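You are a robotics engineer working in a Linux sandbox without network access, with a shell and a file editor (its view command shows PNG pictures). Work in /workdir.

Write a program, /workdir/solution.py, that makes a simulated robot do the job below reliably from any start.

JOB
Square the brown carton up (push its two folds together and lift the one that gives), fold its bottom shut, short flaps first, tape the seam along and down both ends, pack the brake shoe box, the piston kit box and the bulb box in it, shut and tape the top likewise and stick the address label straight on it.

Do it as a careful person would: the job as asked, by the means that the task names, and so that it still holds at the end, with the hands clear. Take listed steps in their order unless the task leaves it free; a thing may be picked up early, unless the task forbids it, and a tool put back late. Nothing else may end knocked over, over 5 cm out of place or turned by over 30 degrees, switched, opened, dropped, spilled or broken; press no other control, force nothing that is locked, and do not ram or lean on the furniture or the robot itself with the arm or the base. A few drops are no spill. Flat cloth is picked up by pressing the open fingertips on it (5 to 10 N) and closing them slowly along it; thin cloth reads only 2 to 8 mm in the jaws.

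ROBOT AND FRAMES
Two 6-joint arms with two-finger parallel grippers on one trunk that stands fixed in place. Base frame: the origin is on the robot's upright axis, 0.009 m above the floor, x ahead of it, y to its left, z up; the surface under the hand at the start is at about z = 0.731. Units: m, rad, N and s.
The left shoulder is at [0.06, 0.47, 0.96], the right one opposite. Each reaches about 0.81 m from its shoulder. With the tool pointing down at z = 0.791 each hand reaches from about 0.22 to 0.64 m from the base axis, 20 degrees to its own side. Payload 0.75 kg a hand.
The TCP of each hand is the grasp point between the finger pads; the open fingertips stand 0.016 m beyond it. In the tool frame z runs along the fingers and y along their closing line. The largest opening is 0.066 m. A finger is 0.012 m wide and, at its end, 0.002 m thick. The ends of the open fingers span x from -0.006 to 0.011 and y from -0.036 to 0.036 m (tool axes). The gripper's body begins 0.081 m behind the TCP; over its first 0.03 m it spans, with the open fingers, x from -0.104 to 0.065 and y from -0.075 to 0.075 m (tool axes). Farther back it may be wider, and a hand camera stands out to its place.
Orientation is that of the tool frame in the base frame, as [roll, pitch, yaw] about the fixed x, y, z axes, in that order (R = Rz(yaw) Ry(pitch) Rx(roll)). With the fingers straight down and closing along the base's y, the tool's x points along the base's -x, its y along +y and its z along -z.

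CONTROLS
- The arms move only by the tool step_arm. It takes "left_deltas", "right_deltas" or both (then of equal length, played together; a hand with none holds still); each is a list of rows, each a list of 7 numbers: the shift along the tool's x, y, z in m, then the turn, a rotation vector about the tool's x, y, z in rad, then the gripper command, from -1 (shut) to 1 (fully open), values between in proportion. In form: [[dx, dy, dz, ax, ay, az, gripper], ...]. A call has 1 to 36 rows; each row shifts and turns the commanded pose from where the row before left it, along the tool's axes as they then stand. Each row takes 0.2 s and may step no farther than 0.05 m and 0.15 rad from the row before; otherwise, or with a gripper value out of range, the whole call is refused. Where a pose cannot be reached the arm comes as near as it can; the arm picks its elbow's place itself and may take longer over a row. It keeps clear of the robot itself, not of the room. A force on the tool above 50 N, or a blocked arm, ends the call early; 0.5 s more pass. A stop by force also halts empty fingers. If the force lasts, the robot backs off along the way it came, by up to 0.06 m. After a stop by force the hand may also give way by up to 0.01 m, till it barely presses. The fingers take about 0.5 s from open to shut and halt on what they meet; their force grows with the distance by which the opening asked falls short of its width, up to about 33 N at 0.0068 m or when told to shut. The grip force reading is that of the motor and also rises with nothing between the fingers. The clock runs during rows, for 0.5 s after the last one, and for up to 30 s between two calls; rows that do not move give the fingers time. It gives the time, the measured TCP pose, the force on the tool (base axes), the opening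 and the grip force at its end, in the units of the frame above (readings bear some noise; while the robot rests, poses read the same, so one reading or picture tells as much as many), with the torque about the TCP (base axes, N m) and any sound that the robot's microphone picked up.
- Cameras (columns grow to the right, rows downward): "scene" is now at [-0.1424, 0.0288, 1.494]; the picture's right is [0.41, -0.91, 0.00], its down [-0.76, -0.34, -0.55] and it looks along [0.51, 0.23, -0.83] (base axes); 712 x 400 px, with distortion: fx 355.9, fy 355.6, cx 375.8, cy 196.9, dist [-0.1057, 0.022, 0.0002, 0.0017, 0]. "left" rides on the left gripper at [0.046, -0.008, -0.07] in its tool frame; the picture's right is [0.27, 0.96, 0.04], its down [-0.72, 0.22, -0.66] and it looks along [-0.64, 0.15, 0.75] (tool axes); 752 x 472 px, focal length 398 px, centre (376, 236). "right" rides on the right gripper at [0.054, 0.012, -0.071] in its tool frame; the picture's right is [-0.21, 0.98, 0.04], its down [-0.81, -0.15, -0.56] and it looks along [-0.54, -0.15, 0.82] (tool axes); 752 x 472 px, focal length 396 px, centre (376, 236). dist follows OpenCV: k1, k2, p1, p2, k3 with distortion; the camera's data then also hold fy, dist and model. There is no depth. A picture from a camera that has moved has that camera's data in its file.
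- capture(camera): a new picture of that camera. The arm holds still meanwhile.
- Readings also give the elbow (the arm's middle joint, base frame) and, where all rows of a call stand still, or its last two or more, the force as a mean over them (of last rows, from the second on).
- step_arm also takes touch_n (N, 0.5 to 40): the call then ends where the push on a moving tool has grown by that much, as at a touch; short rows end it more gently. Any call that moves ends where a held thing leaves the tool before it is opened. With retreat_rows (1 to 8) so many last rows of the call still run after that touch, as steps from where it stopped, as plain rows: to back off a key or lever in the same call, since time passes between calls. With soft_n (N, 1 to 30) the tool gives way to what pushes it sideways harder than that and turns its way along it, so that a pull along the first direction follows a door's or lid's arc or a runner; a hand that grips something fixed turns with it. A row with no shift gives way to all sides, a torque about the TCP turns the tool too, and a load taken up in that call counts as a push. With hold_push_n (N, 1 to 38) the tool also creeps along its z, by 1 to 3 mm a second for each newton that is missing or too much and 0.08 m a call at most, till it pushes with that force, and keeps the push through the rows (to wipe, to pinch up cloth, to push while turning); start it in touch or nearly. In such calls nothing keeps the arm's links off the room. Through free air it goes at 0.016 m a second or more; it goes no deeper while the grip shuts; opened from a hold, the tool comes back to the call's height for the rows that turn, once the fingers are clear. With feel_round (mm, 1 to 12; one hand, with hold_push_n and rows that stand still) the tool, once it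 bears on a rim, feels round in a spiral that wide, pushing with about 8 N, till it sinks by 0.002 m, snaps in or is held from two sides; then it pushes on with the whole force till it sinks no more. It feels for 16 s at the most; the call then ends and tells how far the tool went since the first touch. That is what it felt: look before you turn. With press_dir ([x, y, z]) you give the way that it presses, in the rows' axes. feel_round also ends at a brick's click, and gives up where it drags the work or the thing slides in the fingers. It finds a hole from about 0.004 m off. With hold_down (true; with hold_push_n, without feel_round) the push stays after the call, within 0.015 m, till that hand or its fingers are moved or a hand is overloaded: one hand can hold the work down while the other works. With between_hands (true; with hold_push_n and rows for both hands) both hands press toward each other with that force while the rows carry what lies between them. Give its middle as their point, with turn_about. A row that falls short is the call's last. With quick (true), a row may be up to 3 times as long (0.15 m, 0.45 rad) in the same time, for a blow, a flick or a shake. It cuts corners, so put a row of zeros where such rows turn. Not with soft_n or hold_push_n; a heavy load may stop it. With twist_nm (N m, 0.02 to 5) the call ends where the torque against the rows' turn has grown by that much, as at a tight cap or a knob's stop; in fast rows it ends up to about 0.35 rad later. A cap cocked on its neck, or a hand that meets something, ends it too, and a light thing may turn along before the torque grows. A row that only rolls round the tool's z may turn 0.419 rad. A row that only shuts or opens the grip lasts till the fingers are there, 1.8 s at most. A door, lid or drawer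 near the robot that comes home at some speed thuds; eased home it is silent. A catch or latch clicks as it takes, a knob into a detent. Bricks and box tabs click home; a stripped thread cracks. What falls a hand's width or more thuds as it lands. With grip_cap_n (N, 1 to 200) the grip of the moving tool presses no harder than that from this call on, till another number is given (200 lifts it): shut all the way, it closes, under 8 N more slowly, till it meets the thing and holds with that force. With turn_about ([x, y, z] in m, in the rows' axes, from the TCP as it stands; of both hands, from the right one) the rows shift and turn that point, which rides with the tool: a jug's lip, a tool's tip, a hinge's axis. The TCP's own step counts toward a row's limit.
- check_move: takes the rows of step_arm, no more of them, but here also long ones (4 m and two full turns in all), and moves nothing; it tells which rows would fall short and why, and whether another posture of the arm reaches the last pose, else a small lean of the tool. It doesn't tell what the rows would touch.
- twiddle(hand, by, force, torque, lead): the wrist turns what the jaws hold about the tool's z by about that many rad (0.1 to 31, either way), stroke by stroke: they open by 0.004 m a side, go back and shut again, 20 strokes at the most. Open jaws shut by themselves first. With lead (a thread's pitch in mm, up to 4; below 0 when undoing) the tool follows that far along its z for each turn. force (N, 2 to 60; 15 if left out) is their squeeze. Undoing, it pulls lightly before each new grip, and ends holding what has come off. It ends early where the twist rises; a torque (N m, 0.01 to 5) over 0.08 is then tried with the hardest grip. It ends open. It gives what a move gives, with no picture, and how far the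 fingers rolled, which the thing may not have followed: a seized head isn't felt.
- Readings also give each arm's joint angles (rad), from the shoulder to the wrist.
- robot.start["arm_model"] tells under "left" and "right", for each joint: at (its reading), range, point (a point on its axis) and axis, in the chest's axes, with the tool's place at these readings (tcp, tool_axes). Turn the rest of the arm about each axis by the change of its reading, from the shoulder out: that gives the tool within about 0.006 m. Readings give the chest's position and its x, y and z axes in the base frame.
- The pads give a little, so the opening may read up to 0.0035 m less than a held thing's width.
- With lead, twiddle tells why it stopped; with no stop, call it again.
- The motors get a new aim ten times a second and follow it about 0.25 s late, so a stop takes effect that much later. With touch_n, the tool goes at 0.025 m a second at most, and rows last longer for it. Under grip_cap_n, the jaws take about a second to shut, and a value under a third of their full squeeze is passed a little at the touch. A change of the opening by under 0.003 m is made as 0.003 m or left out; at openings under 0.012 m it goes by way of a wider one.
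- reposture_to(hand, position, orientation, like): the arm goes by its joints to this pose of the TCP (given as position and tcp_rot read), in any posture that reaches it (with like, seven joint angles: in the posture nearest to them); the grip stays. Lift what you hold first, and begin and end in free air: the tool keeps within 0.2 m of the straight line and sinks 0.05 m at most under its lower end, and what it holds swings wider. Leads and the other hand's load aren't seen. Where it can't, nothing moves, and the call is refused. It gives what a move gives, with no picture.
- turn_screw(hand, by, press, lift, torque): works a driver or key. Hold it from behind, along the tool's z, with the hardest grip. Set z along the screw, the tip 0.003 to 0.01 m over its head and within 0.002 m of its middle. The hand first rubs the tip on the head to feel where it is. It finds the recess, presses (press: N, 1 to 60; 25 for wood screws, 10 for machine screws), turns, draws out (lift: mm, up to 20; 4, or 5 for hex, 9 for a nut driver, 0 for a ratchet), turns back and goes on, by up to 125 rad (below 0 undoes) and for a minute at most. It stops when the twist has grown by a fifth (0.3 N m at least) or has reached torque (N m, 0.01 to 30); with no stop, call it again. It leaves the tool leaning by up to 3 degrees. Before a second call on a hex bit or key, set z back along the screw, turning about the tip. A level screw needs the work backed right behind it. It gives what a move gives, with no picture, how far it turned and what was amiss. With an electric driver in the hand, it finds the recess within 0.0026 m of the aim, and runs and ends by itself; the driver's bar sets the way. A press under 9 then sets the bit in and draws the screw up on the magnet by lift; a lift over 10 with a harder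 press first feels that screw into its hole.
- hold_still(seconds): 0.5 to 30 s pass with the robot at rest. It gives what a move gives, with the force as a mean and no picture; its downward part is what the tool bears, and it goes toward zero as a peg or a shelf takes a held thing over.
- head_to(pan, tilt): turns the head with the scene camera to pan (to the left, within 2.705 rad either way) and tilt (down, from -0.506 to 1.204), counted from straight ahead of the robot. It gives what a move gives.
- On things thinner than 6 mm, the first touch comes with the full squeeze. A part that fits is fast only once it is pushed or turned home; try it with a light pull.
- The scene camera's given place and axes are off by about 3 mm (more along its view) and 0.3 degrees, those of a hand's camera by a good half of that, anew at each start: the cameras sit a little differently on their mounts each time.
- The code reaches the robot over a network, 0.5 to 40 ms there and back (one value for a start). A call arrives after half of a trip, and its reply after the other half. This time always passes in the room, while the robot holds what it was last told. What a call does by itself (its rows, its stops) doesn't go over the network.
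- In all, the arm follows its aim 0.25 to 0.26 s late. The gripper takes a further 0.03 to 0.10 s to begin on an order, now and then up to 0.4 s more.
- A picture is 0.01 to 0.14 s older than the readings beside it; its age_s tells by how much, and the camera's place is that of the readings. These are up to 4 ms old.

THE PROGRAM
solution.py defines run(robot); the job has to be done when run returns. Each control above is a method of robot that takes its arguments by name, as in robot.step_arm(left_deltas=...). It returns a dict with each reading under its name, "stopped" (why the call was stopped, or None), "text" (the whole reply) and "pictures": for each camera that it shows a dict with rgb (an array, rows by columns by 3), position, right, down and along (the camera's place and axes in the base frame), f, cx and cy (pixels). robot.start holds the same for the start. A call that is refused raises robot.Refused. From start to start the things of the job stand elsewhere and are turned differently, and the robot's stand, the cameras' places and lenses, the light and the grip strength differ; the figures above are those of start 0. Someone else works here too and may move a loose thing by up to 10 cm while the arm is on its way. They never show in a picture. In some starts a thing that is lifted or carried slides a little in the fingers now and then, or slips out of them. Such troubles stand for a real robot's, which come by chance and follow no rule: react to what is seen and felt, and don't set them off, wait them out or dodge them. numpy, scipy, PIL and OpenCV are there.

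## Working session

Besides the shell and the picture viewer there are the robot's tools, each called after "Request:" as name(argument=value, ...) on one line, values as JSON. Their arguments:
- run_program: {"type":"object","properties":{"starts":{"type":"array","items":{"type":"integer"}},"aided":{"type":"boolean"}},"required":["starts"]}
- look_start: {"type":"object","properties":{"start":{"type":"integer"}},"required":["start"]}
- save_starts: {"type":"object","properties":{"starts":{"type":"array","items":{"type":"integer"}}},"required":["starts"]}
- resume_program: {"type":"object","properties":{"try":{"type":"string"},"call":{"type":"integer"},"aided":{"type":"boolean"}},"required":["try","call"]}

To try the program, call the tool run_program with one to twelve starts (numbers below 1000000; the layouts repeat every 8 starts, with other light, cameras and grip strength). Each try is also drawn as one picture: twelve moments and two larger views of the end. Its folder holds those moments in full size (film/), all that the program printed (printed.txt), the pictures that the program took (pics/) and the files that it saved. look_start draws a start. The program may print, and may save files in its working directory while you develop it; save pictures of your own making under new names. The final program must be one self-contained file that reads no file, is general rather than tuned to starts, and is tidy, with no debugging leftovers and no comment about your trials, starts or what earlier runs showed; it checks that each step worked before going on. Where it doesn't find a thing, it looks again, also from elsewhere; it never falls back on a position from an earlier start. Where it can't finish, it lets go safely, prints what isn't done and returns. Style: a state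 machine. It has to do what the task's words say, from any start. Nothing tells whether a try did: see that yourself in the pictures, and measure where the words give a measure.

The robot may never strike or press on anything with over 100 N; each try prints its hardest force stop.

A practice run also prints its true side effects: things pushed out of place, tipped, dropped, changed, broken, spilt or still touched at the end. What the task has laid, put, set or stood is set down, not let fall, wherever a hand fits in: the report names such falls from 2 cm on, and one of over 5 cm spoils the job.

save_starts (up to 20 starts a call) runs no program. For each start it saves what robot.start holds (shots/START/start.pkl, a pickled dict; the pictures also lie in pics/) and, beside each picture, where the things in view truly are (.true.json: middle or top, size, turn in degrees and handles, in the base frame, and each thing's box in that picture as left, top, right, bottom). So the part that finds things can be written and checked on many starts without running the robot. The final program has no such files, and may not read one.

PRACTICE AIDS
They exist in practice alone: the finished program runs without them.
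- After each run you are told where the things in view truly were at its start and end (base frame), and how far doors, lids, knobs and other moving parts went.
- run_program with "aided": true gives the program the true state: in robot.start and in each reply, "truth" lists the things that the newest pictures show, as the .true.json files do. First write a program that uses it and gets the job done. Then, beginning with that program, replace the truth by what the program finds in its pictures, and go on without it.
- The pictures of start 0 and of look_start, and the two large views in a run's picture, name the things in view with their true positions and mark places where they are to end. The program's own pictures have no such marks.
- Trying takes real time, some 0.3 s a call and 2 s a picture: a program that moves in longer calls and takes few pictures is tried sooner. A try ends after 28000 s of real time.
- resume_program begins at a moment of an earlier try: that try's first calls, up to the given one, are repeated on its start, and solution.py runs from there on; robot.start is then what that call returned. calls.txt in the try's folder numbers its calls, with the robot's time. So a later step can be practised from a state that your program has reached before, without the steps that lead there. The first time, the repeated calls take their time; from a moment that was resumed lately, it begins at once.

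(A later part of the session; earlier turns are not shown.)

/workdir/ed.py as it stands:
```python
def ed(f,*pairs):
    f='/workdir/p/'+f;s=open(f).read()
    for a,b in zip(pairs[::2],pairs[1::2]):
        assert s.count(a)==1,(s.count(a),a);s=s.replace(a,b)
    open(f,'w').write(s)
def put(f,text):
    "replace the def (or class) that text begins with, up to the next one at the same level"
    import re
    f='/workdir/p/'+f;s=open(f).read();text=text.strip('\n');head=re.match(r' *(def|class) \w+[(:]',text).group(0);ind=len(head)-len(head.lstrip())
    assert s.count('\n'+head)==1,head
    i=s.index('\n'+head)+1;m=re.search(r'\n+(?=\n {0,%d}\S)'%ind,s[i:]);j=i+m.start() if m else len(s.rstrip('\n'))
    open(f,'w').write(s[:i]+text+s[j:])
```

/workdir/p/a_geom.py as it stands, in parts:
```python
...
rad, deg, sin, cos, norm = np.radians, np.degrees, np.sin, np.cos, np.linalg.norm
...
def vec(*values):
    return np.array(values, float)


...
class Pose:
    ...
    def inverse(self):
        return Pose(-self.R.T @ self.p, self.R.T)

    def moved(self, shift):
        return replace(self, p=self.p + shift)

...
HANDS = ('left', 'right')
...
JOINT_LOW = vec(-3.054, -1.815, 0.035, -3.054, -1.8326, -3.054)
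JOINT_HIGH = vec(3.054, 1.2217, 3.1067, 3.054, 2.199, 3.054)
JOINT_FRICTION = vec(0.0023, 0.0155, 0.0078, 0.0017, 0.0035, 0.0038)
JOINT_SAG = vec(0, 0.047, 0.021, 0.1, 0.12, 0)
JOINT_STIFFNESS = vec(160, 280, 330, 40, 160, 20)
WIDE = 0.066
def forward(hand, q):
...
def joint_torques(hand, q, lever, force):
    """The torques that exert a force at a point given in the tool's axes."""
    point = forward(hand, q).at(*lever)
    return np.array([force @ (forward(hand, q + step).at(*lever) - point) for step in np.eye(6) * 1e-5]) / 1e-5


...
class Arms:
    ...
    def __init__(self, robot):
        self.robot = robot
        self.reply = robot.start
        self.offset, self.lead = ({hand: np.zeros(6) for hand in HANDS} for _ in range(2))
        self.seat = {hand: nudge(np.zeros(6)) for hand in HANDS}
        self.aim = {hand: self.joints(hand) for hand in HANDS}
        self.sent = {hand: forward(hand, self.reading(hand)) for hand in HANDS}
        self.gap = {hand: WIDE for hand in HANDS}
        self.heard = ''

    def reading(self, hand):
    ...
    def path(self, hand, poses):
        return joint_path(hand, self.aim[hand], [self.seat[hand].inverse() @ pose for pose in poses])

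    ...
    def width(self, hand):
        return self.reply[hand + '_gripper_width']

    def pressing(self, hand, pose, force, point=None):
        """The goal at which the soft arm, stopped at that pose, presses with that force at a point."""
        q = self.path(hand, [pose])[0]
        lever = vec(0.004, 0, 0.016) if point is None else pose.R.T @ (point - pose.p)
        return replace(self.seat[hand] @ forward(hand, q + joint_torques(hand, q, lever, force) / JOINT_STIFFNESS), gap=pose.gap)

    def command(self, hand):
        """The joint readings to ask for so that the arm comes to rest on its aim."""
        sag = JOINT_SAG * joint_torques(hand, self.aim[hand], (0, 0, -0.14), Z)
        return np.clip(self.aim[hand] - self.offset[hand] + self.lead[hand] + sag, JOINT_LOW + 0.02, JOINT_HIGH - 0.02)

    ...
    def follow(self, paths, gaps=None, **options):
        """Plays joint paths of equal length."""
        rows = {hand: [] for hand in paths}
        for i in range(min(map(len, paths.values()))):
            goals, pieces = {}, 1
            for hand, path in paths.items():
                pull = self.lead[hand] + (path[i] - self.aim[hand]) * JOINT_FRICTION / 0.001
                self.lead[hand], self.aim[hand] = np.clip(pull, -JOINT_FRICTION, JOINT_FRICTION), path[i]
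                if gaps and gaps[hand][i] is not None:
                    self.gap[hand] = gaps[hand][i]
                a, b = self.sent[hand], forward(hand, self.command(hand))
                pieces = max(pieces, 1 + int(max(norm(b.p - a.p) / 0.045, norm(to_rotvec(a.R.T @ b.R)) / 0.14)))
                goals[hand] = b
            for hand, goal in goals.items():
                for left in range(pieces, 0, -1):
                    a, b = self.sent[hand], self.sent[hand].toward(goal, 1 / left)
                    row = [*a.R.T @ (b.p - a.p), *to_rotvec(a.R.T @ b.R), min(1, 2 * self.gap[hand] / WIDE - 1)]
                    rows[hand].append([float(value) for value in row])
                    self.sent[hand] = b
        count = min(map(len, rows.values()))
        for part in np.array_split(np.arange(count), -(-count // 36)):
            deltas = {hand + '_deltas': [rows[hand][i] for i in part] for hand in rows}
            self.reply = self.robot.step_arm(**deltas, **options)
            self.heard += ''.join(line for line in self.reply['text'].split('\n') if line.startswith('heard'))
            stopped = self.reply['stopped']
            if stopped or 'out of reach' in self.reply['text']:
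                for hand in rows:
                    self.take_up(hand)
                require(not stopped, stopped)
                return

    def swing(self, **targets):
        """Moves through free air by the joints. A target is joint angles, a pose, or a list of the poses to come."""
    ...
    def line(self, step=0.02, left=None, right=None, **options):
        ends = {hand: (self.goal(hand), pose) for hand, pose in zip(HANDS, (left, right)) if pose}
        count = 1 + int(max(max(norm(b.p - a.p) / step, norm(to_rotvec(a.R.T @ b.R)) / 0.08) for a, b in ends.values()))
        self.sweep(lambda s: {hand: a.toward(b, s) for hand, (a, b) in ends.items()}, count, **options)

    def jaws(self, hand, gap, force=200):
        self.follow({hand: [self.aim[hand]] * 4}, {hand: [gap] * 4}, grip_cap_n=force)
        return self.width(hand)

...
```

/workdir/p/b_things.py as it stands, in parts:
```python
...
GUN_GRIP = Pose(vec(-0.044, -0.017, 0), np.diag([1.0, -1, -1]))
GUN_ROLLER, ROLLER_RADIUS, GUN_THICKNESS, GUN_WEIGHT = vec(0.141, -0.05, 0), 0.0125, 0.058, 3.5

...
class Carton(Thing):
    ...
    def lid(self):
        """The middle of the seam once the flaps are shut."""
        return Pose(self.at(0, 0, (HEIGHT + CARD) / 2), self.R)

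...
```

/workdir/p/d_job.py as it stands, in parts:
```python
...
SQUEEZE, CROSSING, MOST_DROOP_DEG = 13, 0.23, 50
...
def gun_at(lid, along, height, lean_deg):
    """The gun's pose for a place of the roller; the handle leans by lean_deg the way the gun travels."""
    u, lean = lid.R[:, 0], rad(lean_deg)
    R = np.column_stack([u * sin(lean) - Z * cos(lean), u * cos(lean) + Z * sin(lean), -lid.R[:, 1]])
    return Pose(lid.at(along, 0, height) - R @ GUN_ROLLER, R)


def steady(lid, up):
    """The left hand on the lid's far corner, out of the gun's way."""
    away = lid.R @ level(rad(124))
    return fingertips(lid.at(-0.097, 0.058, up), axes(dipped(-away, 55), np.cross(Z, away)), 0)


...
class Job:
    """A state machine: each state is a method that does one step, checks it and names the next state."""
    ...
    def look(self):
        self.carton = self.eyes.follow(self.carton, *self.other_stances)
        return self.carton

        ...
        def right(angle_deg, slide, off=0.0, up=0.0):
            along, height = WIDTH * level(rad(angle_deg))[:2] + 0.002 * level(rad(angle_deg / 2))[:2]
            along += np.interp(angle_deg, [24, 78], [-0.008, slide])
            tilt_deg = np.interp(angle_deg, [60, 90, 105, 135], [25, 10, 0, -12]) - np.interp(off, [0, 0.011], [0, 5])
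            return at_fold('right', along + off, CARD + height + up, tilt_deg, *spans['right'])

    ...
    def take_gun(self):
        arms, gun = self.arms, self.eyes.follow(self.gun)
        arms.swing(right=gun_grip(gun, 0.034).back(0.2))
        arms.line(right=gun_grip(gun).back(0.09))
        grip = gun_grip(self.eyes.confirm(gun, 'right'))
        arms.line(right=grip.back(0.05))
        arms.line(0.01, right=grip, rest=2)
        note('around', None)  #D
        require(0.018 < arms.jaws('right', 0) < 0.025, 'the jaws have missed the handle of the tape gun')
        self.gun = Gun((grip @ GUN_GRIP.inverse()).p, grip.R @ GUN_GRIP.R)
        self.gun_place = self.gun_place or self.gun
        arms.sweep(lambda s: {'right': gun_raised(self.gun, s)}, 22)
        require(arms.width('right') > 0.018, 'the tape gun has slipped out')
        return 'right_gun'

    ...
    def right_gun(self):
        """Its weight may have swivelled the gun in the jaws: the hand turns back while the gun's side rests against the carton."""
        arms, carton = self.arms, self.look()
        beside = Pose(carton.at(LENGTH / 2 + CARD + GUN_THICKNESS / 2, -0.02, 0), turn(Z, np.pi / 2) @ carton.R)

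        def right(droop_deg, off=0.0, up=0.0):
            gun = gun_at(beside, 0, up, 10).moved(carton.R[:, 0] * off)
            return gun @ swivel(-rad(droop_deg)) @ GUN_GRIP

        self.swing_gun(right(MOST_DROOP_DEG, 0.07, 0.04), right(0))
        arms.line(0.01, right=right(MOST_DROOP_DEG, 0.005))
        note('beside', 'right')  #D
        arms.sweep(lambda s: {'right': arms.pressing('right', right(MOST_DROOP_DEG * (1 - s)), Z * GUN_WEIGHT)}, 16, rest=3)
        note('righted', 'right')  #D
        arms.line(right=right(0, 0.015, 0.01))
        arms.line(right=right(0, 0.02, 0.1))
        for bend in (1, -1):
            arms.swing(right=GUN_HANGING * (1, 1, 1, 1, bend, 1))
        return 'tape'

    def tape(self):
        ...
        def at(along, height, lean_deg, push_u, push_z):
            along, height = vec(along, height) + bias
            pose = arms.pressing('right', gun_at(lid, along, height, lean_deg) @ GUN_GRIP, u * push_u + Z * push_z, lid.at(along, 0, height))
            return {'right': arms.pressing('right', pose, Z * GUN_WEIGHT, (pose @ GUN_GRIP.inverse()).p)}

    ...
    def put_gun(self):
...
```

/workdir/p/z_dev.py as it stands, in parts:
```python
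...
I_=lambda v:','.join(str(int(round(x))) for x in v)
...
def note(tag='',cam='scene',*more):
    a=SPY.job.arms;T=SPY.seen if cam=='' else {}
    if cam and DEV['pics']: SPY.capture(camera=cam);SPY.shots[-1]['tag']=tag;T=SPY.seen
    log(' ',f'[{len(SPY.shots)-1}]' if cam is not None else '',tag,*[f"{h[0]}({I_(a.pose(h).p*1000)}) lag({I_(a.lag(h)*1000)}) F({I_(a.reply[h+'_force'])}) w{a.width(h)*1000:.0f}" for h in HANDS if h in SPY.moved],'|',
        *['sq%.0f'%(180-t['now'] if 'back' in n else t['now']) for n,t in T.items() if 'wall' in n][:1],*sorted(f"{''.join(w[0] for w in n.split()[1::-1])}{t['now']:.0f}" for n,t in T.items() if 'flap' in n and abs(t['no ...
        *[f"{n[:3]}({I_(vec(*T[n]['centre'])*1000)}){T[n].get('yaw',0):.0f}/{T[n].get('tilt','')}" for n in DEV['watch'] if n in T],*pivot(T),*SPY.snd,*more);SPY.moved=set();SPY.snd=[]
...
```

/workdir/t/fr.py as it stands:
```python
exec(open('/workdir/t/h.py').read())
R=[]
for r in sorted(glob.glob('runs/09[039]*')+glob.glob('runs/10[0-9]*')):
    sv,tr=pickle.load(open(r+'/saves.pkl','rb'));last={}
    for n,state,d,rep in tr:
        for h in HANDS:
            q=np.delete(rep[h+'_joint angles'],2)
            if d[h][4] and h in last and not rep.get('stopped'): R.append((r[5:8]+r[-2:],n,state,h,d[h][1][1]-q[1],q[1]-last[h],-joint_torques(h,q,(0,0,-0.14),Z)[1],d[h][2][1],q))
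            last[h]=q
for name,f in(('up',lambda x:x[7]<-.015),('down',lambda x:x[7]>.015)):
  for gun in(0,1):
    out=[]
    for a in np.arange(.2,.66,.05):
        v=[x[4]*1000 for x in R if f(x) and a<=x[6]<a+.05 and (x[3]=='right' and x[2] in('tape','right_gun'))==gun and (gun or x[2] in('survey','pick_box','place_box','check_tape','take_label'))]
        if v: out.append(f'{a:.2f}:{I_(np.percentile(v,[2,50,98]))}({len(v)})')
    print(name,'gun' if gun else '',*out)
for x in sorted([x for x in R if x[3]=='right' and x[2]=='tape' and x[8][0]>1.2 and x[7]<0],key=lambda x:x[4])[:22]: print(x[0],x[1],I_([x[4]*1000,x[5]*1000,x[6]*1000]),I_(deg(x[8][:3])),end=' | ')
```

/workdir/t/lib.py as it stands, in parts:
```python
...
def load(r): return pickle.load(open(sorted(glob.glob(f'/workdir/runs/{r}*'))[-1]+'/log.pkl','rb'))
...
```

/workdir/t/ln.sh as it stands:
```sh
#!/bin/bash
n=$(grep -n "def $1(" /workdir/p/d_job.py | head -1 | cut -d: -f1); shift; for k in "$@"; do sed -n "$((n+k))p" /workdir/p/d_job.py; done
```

```bash
cd /workdir && export OPENBLAS_NUM_THREADS=1; sed -i 's/q\[1\]-last\[h\],/q[1]-last[h][1],/; s/d\[h\]\[2\]\[1\],q))/d[h][2][1],q,d[h][1]-q,rep[h+"_force"]))/' t/fr.py; sed -i '$d' t/fr.py; sed -i 's/^    print(name/    0 and print(name/' t/fr.py; cat >> t/fr.py <<'EOF'
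k=0
for x in R:
    e=x[4]-(-0.097*x[6] if x[7]<0 else -0.007*x[6])
    if abs(x[7])>.015 and e*np.sign(x[7])>0.02 and x[2] not in('square','stand','true_up','tip_over','set_upright','shift','hold_flaps','pin_far','fold_near','fold_short') and not(x[2]=='tape' and x[3]=='left'):
        k+=1
        if k%2 or x[2]!='survey': print(x[0],x[1],x[2][:7],x[3][0],'e,dq,lev',I_([e*1000,x[5]*1000,x[6]*1000]),'q',I_(deg(x[8][:3])),'c-q',I_(1000*x[9][:3]),'F',I_(x[10]))
EOF
python3 t/fr.py | tail -50
```

```text
09021 14 survey l e,dq,lev 71,68,536 q 47,36,65 c-q 25,67,-180 F -9,10,-3
09021 172 take_gu r e,dq,lev 159,169,349 q 14,-2,94 c-q -202,157,35 F 0,0,5
09021 181 right_g r e,dq,lev 59,49,462 q 8,22,62 c-q 21,56,-115 F -14,-2,-10
09021 226 put_gun r e,dq,lev -154,-168,347 q 15,-3,93 c-q 205,-188,-48 F 0,0,-6
09022 12 survey l e,dq,lev -41,-21,563 q 53,40,59 c-q 89,-95,76 F 11,-13,0
09023 12 survey l e,dq,lev -44,-23,560 q 54,40,60 c-q 93,-98,77 F 12,-14,0
09320 14 survey l e,dq,lev 99,80,561 q 50,41,54 c-q 23,95,-237 F -10,14,-3
09321 14 survey l e,dq,lev 73,68,536 q 47,35,65 c-q 25,69,-185 F -9,10,-3
09321 172 take_gu r e,dq,lev 160,171,349 q 14,-2,94 c-q -198,158,35 F 2,1,5
09321 181 right_g r e,dq,lev 30,20,455 q 8,20,65 c-q 26,27,-70 F -10,-2,-9
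09321 226 put_gun r e,dq,lev -154,-166,347 q 15,-3,93 c-q 202,-188,-49 F 0,0,-6
09321 326 place_b l e,dq,lev 20,47,559 q 66,55,56 c-q -2,16,-5 F -4,2,12
09321 359 place_b l e,dq,lev 20,44,543 q 63,51,64 c-q -3,16,-2 F -7,9,12
09323 12 survey l e,dq,lev -44,-25,560 q 54,40,60 c-q 93,-98,77 F 11,-14,-1
09324 12 survey l e,dq,lev -35,-28,541 q 52,35,68 c-q 93,-88,66 F 11,-12,0
09324 194 tape r e,dq,lev -20,-53,356 q 13,13,132 c-q 18,-55,-16 F 3,-5,-14
09324 545 right_g r e,dq,lev -22,-100,495 q 6,39,69 c-q 0,-70,0 F 3,0,-10
09325 227 put_gun r e,dq,lev 21,103,399 q 10,25,109 c-q -1,19,10 F -2,-1,21
09325 301 right_g r e,dq,lev -147,-145,426 q 7,13,74 c-q -119,-188,204 F 14,3,-1
09325 318 recover l e,dq,lev -349,-411,416 q 39,10,72 c-q -279,-389,322 F 9,-8,5
09325 318 recover r e,dq,lev 44,63,436 q 8,18,75 c-q 131,40,-252 F -12,-2,-7
09325 380 right_g r e,dq,lev -149,-149,427 q 9,14,73 c-q -102,-190,209 F 15,3,1
09325 395 tape r e,dq,lev -20,-3,269 q 11,1,150 c-q 10,-47,-2 F 8,-5,-12
09326 14 survey l e,dq,lev 72,68,531 q 46,34,67 c-q 25,69,-181 F -4,6,0
09920 21 survey l e,dq,lev -393,-430,434 q 45,12,78 c-q -369,-435,224 F 8,-9,4
09923 17 survey l e,dq,lev -445,-462,448 q 44,15,74 c-q -357,-488,304 F 9,-9,2
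09924 17 survey l e,dq,lev -398,-433,435 q 44,12,78 c-q -347,-440,229 F 9,-8,2
09924 190 right_g r e,dq,lev -21,-69,481 q 17,26,68 c-q 5,-67,13 F 19,4,-1
09924 195 right_g r e,dq,lev -22,-46,513 q 8,39,56 c-q -2,-72,3 F 2,2,-10
09924 196 right_g r e,dq,lev -20,-665,425 q 4,1,89 c-q 1,-61,9 F 14,1,-3
09926 14 survey l e,dq,lev 70,70,532 q 46,34,67 c-q 24,66,-177 F -10,10,-2
10020 21 survey l e,dq,lev -391,-433,433 q 45,12,78 c-q -368,-433,226 F 8,-9,4
10023 17 survey l e,dq,lev -443,-462,448 q 44,15,74 c-q -355,-486,304 F 9,-9,2
10024 17 survey l e,dq,lev -395,-435,435 q 44,12,78 c-q -347,-437,226 F 8,-8,2
10024 302 tape r e,dq,lev 23,124,592 q 84,53,49 c-q 28,19,-14 F 2,-26,10
10024 304 tape r e,dq,lev 40,-45,579 q 85,50,57 c-q -14,36,21 F 0,15,23
10024 413 tape r e,dq,lev 20,0,309 q 38,-11,134 c-q 28,18,-8 F -2,-14,7
10120 14 survey l e,dq,lev 100,83,561 q 50,41,54 c-q 23,96,-237 F -10,13,-3
10123 12 survey l e,dq,lev -44,-21,560 q 54,40,60 c-q 91,-98,77 F 11,-14,0
10124 12 survey l e,dq,lev -33,-32,541 q 52,35,68 c-q 92,-86,66 F 10,-12,0
10124 199 tape r e,dq,lev -20,-43,401 q 8,23,121 c-q 19,-59,-16 F 0,-4,-14
10124 200 tape r e,dq,lev -20,-54,401 q 8,19,120 c-q 20,-59,-16 F 4,-5,-12
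10228 12 survey l e,dq,lev -34,-30,544 q 55,36,67 c-q 94,-87,67 F 10,-14,0
10229 14 survey l e,dq,lev 85,64,546 q 47,38,61 c-q 26,81,-204 F -10,11,-2
10229 181 take_gu r e,dq,lev 154,166,351 q 14,-2,94 c-q -210,152,59 F 1,2,4
10229 232 recover r e,dq,lev -152,-166,348 q 15,-2,94 c-q 209,-186,-65 F 0,-1,-5
10229 253 take_gu r e,dq,lev 163,176,354 q 14,-1,94 c-q -208,160,44 F 0,0,4
10427 228 tape r e,dq,lev -28,-2,625 q 84,63,36 c-q -16,-89,-20 F 1,38,-12
10427 229 tape r e,dq,lev -40,0,623 q 84,63,38 c-q -16,-100,-20 F 1,43,-15
10427 231 tape r e,dq,lev -59,-6,611 q 83,63,47 c-q -18,-118,-11 F 2,45,-20
```

```bash
cd /workdir && export OPENBLAS_NUM_THREADS=1; cat > t/fr2.py <<'EOF'
exec(open('/workdir/t/h.py').read())
R=[];COM=GUN_GRIP.inverse().at(0.03,0.01,0)
for r in sorted(glob.glob('runs/09[39]*')+glob.glob('runs/1[0-9][0-9]*')):
    sv,tr=pickle.load(open(r+'/saves.pkl','rb'));last={}
    for n,state,d,rep in tr:
        for h in HANDS:
            q=np.delete(rep[h+'_joint angles'],2);w=rep[h+'_gripper_width']
            gun=h=='right' and state in('tape','right_gun','put_gun','take_gun') and w<0.0225
            free=state in('survey','check_tape') or (state in('pick_box','take_gun','put_gun') and w>0.03 and not(h=='left' and state=='take_gun')) or gun and state!='tape' and forward(h,q).p[2]>0.9
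            if gun and state=='tape':
                G=forward(h,q)@GUN_GRIP.inverse();free=abs(G.at(*GUN_ROLLER)[1]+0.09)>0.135 or G.at(*GUN_ROLLER)[2]>0.95
            if d[h][4] and h in last and free and not rep.get('stopped') and np.abs(d[h][1]-q).max()<0.08:
                R.append((d[h][1]-q,q-last[h],d[h][2],joint_torques(h,q,(0,0,-0.14),Z),joint_torques(h,q,COM,Z)*gun,np.full(6,int(r.split('start')[1]))))
            last[h]=q
R=np.array(R)
for j in range(6):
    e,dq,ld,ga,gg,st=R[:,:,j].T;ok=(np.abs(dq)>0.02)&(np.abs(ld)>=0.95*vec(0.0023, 0.009, 0.003, 0.001, 0.002, 0.003)[j])&(dq*ld>0);e,dq,ld,ga,gg,st=R[ok,:,j].T;s=np.sign(ld)
    f=lambda p:p[0]*ga+p[1]*gg+s*(p[2]+np.abs(p[3]*ga+p[4]*gg))-e*1000
    p=least_squares(f,[40,20,3,20,10],loss='soft_l1').x;res=f(p);g=gg!=0 if j else R[ok,4,1]!=0
    print(j+1,len(e),g.sum(),p.round(1),'rms free/gun',res[~g].std().round(1),res[g].std().round(1),'by start',I_([np.median((-res*s)[st==k]) for k in np.unique(st)]))
EOF
python3 t/fr2.py
```

```text
1 911 285 [40.  20.   2.8 20.  10. ] rms free/gun 2.4 4.3 by start 0,0,0,0,1,-1,0,0,0
2 1054 321 [50.1 20.   4.7 31.5  6.3] rms free/gun 3.5 4.1 by start -1,0,-1,1,0,0,0,-1,0
3 1075 357 [20.6  9.4  3.3 14.6  2.2] rms free/gun 5.1 5.4 by start 0,1,-1,0,0,1,0,-1,0
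4 717 258 [117.6  65.5   1.9  25.3   9.6] rms free/gun 4.0 10.9 by start 0,0,1,0,0,0,-2,0,0
5 1136 381 [60.2 33.3  3.4  0.   7.8] rms free/gun 3.9 4.5 by start 0,0,0,0,0,0,-1,0,-1
6 957 332 [ 40.  206.    3.3  20.   -0. ] rms free/gun 4.6 13.3 by start -1,1,0,0,0,0,4,1,0
```

```bash
cd /workdir && export OPENBLAS_NUM_THREADS=1; python3 - <<'EOF'
from ed import *
ed('a_geom.py',
"""JOINT_FRICTION = vec(0.0023, 0.0155, 0.0078, 0.0017, 0.0035, 0.0038)
JOINT_SAG = vec(0, 0.047, 0.021, 0.1, 0.12, 0)
""","""JOINT_FRICTION, FRICTION_PER_SAG = vec(0.0026, 0.0055, 0.0035, 0.0018, 0.0034, 0.0036), vec(0, 0.57, 0.6, 0.2, 0, 0)
JOINT_SAG, LOAD_SAG = vec(0, 0.05, 0.021, 0.11, 0.07, 0), vec(0, 0.0057, 0.0027, 0.019, 0.0095, 0.057)
""",
"        self.heard = ''\n","        self.load = {hand: (np.zeros(3), 0) for hand in HANDS}\n",
"""            self.heard += ''.join(line for line in self.reply['text'].split('\\n') if line.startswith('heard'))
""","",
"""    def command(self, hand):""","""    def sag(self, hand, q):
        lever, weight = self.load[hand]
        return JOINT_SAG * joint_torques(hand, q, (0, 0, -0.14), Z) + LOAD_SAG * joint_torques(hand, q, lever, Z * weight)

    def command(self, hand):""",
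"""        sag = JOINT_SAG * joint_torques(hand, self.aim[hand], (0, 0, -0.14), Z)
        return np.clip(self.aim[hand] - self.offset[hand] + self.lead[hand] + sag, JOINT_LOW + 0.02, JOINT_HIGH - 0.02)""",
"""        asked = self.aim[hand] - self.offset[hand] + self.lead[hand] + self.sag(hand, self.aim[hand])
        return np.clip(asked, JOINT_LOW + 0.02, JOINT_HIGH - 0.02)""",
"""                pull = self.lead[hand] + (path[i] - self.aim[hand]) * JOINT_FRICTION / 0.001
                self.lead[hand], self.aim[hand] = np.clip(pull, -JOINT_FRICTION, JOINT_FRICTION), path[i]""",
"""                friction = JOINT_FRICTION + FRICTION_PER_SAG * np.abs(self.sag(hand, path[i]))
                pull = self.lead[hand] + (path[i] - self.aim[hand]) * friction / 0.001
                self.lead[hand], self.aim[hand] = np.clip(pull, -friction, friction), path[i]""",
"""    def jaws(self, hand, gap, force=200):
""","""    def jaws(self, hand, gap, force=200):
        self.load[hand] = (np.zeros(3), 0)
""")
ed('b_things.py',"GUN_ROLLER, ROLLER_RADIUS, GUN_THICKNESS, GUN_WEIGHT = vec(0.141, -0.05, 0), 0.0125, 0.058, 3.5",
"GUN_ROLLER, ROLLER_RADIUS, GUN_THICKNESS = vec(0.141, -0.05, 0), 0.0125, 0.058\nGUN_BALANCE, GUN_WEIGHT = vec(0.03, 0.01, 0), 3.5")
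ed('d_job.py',"""        self.gun_place = self.gun_place or self.gun
""","""        self.gun_place = self.gun_place or self.gun
        arms.load['right'] = (GUN_GRIP.inverse().at(*GUN_BALANCE), GUN_WEIGHT)
""",
"arms.pressing('right', right(MOST_DROOP_DEG * (1 - s)), Z * GUN_WEIGHT)","right(MOST_DROOP_DEG * (1 - s))",
"""            pose = arms.pressing('right', gun_at(lid, along, height, lean_deg) @ GUN_GRIP, u * push_u + Z * push_z, lid.at(along, 0, height))
            return {'right': arms.pressing('right', pose, Z * GUN_WEIGHT, (pose @ GUN_GRIP.inverse()).p)}""",
"""            return {'right': arms.pressing('right', gun_at(lid, along, height, lean_deg) @ GUN_GRIP, u * push_u + Z * push_z, lid.at(along, 0, height))}""")
EOF
cat > p/y_dev_exp.py <<'EOF'
def exp(self):
    arms=self.arms
    for gx,gz in((-0.044,0),(-0.048,-0.011),(-0.072,-0.014),(-0.041,0.008)):
        GUN_GRIP.p[:]=gx,-0.017,gz;lid=self.look().lid();u=lid.R[:,0]
        arms.swing(left=steady(lid,0.03));arms.line(0.005,left=arms.pressing('left',steady(lid,0).moved(lid.R@vec(0.06,-0.03,0)),-Z*16))
        self.take_gun();self.right_gun()
        def at(h,f): return arms.pressing('right',gun_at(lid,0.085,h,-33)@GUN_GRIP,-Z*f,lid.at(0.085,0,h))
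        arms.swing(right=[gun_at(lid,*k)@GUN_GRIP for k in((0.15,0.04,-30),(0,0,10),(-0.126,-0.04,60))]);arms.line(right=at(0.025,0));out=[]
        for f in(0,3,5,7,9,11,13,15,17):
            arms.line(0.004,right=at(0.0125,f),rest=3);out.append(f"{f}:{vec(*arms.reply['right_wrist_torque'])@lid.R[:,1]:.2f}/{arms.width('right')*1000:.1f}")
            if arms.width('right')>0.0236: break
        note('CAP','right',gx,gz,*out)
        arms.line(0.006,right=at(0.03,0));arms.line(right=gun_at(lid,0.1,0.1,0)@GUN_GRIP);arms.line(0.01,left=steady(lid,0.05))
        self.put_gun()
    return 'done'
Job.exp=exp
EOF
grep "==" runs/103_start25/log.txt; ./mk2 -r 103_start25 -i 2 -state exp; for r in runs/{090,093,102}*; do python3 -c "
import pickle,sys
sv,tr=pickle.load(open('$r/saves.pkl','rb'));print('$r'[-2:],max([round(t[3]['right_gripper_force']) for t in tr if t[1]=='tape']+[0]),end=' | ')"; done
```

```text
== 0 tape call 205 t=366
== 1 put_gun call 238 t=436
== 2 check_tape call 248 t=471
== 3 recover call 255 t=479
resume 103_start25 call 248 check_tape
20 31 | 21 34 | 22 31 | 23 0 | 20 0 | 21 34 | 23 0 | 24 34 | 25 34 | 26 0 | 25 33 | 27 24 | 28 34 | 29 25 | 
```

```bash
cd /workdir && ls p && wc -l p/*.py && cat p/y_dev_exp.py
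```

```text
a_geom.py
b_things.py
c_eyes.py
d_job.py
y_dev_exp.py
z_dev.py
  325 p/a_geom.py
  219 p/b_things.py
  312 p/c_eyes.py
  759 p/d_job.py
   16 p/y_dev_exp.py
   63 p/z_dev.py
 1694 total
def exp(self):
    arms=self.arms
    for gx,gz in((-0.044,0),(-0.048,-0.011),(-0.072,-0.014),(-0.041,0.008)):
        GUN_GRIP.p[:]=gx,-0.017,gz;lid=self.look().lid();u=lid.R[:,0]
        arms.swing(left=steady(lid,0.03));arms.line(0.005,left=arms.pressing('left',steady(lid,0).moved(lid.R@vec(0.06,-0.03,0)),-Z*16))
        self.take_gun();self.right_gun()
        def at(h,f): return arms.pressing('right',gun_at(lid,0.085,h,-33)@GUN_GRIP,-Z*f,lid.at(0.085,0,h))
        arms.swing(right=[gun_at(lid,*k)@GUN_GRIP for k in((0.15,0.04,-30),(0,0,10),(-0.126,-0.04,60))]);arms.line(right=at(0.025,0));out=[]
        for f in(0,3,5,7,9,11,13,15,17):
            arms.line(0.004,right=at(0.0125,f),rest=3);out.append(f"{f}:{vec(*arms.reply['right_wrist_torque'])@lid.R[:,1]:.2f}/{arms.width('right')*1000:.1f}")
            if arms.width('right')>0.0236: break
        note('CAP','right',gx,gz,*out)
        arms.line(0.006,right=at(0.03,0));arms.line(right=gun_at(lid,0.1,0.1,0)@GUN_GRIP);arms.line(0.01,left=steady(lid,0.05))
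        self.put_gun()
    return 'done'
Job.exp=exp
```

Request:
resume_program(try="103_start25", call=248, aided=true)

```text
start 25: the program ran to its end; ended at 928 s after 201 calls; force stops 0; side effects: none; picture: runs/105_start25/film.png
truly, at the start (base frame, m): brake shoe box middle [0.297, 0.317, 0.769], turned -70.0 degrees; brown carton inside top [0.302, 0.033, 0.827], turned -64.0 degrees; piston kit box middle [0.38, 0.297, 0.77], turned -79.0 degrees; bulb box middle [0.448, 0.305, 0.767], turned -91.0 degrees; address label middle [0.546, 0.308, 0.824], turned -106.0 degrees; brown carton front bottom flap middle [0.262, 0.014, 0.75], turned to 0.0 degrees (shut 90.0, open 0.0); brown carton left bottom flap middle [0.25, 0.047, 0.757], turned to 0.0 degrees (shut 90.0, open 0.0); brown carton left wall middle [0.326, 0.084, 0.757], turned to 2.0 degrees (shut 90.0, open 0.0); brown carton back bottom flap middle [0.328, -0.121, 0.759], turned to 0.0 degrees (shut 90.0, open 0.0); brown carton back wall middle [0.408, -0.082, 0.759], turned to 178.0 degrees (shut 90.0, open 0.0); brown carton left top flap middle [0.403, 0.122, 0.757], turned to 0.0 degrees (shut 90.0, open 0.0); brown carton front top flap middle [0.422, 0.092, 0.75], turned to 0.0 degrees (shut 90.0, open 0.0); label feeder middle [0.571, 0.301, 0.786], turned -106.0 degrees; brown carton back top flap middle [0.488, -0.042, 0.759], turned to 0.0 degrees (shut 90.0, open 0.0); carton leaflet middle [0.689, -0.02, 0.881], turned -89.0 degrees
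truly, at the end (base frame, m): brown carton middle [0.313, -0.133, 0.875], turned -61.0 degrees; brake shoe box middle [0.297, 0.317, 0.769], turned -70.0 degrees; brown carton inside top [0.381, -0.096, 0.919], turned -61.0 degrees; piston kit box middle [0.38, 0.297, 0.77], turned -79.0 degrees; bulb box middle [0.448, 0.305, 0.767], turned -91.0 degrees; address label middle [0.546, 0.308, 0.824], turned -106.0 degrees; brown carton right bottom flap middle [0.417, -0.161, 0.922], turned to 90.0 degrees (shut 90.0, open 0.0); brown carton front bottom flap middle [0.347, -0.114, 0.926], turned to 89.8 degrees (shut 90.0, open 0.0); brown carton right wall middle [0.435, -0.195, 0.875], turned to 89.1 degrees (shut 90.0, open 0.0); brown carton back bottom flap middle [0.416, -0.079, 0.925], turned to 90.3 degrees (shut 90.0, open 0.0); brown carton left bottom flap middle [0.346, -0.032, 0.922], turned to 90.0 degrees (shut 90.0, open 0.0); brown carton right top flap middle [0.435, -0.195, 0.79], turned to 0.1 degrees (shut 90.0, open 0.0); red tape gun middle [0.498, -0.335, 0.777], turned 39.0 degrees; brown carton back wall middle [0.449, -0.061, 0.875], turned to 90.9 degrees (shut 90.0, open 0.0); brown carton front top flap middle [0.314, -0.132, 0.786], turned to 0.8 degrees (shut 90.0, open 0.0); label feeder middle [0.571, 0.301, 0.786], turned -106.0 degrees
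truly, parts that move: brown carton front bottom flap turns from 90 (shut) to 0 (open) degrees: 0 at the start, 0 to 90.3 on the way, 89.8 at the end; brown carton left bottom flap turns from 90 (shut) to 0 (open) degrees: 0 at the start, 0 to 90 on the way, 90 at the end; brown carton left wall turns from 90 (shut) to 0 (open) degrees: 2 at the start, 2 to 89.7 on the way, 89.1 at the end; brown carton back bottom flap turns from 90 (shut) to 0 (open) degrees: 0 at the start, 0 to 90.3 on the way, 90.3 at the end; brown carton back wall turns from 90 (shut) to 0 (open) degrees: 178 at the start, 90.3 to 178 on the way, 90.9 at the end; brown carton left top flap turns from 90 (shut) to 0 (open) degrees: 0 at the start, 0 to 0 on the way, -0 at the end; brown carton front top flap turns from 90 (shut) to 0 (open) degrees: 0 at the start, 0 to 4.3 on the way, 0.8 at the end; brown carton back top flap turns from 90 (shut) to 0 (open) degrees: 0 at the start, 0 to 0 on the way, 0 at the end
```

```bash
cd /workdir && grep -E "CAP|beside|righted|TROUBLE|==" runs/105*/log.txt | cut -c1-260
```

```text
== 0 exp call 248 t=471
  [4] beside r(431,-241,1065) lag(-1,1,-1) F(14,2,-1) w22 | sq90 bb90 bf90 bl90 br90 tf2 bro(311,-132,875)-63/90 droop51
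  [5] righted r(429,-242,1061) lag(1,3,1) F(-1,0,-1) w22 | sq90 bb90 bf90 bl90 br90 tf2 bro(311,-132,875)-63/90 droop1
  [6] CAP r(474,-284,1061) lag(1,0,-7) F(0,2,4) w24 | sq90 bb90 bf90 bl90 br90 tf2 bro(311,-132,875)-63/90 droop1 rip rip -0.044 0 0:-0.10/21.7 3:0.49/21.7 5:0.62/22.0 7:0.70/22.0 9:0.72/22.3 11:0.75/22.9 13:0.85/23.2 15:0.86/23.9
  [11] beside r(423,-238,1069) lag(1,3,-2) F(14,2,-1) w22 | sq89 bb90 bf90 bl90 br90 tf2 bro(312,-135,875)-63/90 droop45
  [12] righted r(424,-236,1066) lag(0,2,1) F(1,0,-2) w22 | sq89 bb90 bf90 bl90 br90 tf2 bro(312,-135,875)-63/90 droop0
  [13] CAP r(487,-286,1065) lag(0,1,-8) F(3,0,8) w24 | sq89 bb90 bf90 bl90 br90 tf2 bro(311,-136,875)-63/90 droop2 rip rip -0.048 -0.011 0:-0.13/21.7 3:0.44/21.7 5:0.64/21.7 7:0.76/22.0 9:0.77/22.0 11:0.88/22.6 13:0.93/23.2 15:0.85/23.9
  [18] beside r(421,-233,1092) lag(0,2,0) F(14,3,1) w19 | sq89 bb90 bf90 bl90 br90 tf2 bro(313,-134,875)-62/90 droop47
  [19] righted r(422,-232,1090) lag(0,1,0) F(1,0,0) w19 | sq89 bb90 bf90 bl90 br90 tf2 bro(313,-134,875)-62/90 droop0
  [20] CAP r(499,-294,1084) lag(0,1,-11) F(1,1,7) w22 | sq89 bb90 bf90 bl90 br90 tf2 bro(312,-134,875)-62/90 droop3 rip rip -0.072 -0.014 0:-0.03/18.6 3:0.46/18.6 5:0.74/18.6 7:0.96/19.2 9:1.06/19.5 11:1.07/19.8 13:1.00/20.5 15:1.12/21.4 17:1.08/22.3
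  [25] beside r(434,-256,1061) lag(0,3,0) F(14,2,-1) w22 | sq89 bb90 bf90 bl90 br90 tf2 bro(312,-137,875)-62/90 droop53
  [26] righted r(436,-254,1058) lag(-2,3,1) F(1,0,-1) w22 | sq89 bb90 bf90 bl90 br90 tf2 bro(312,-137,875)-62/90 droop1
  [27] CAP r(473,-290,1057) lag(-2,0,-6) F(1,1,8) w24 | sq89 bb90 bf90 bl90 br90 tf3 bro(311,-137,875)-62/90 droop1 rip rip -0.041 0.008 0:0.01/21.7 3:0.39/21.7 5:0.64/21.7 7:0.76/22.0 9:0.72/22.3 11:0.81/22.9 13:0.76/23.6 15:0.93/24.2
== 1 done call 449 t=928
```

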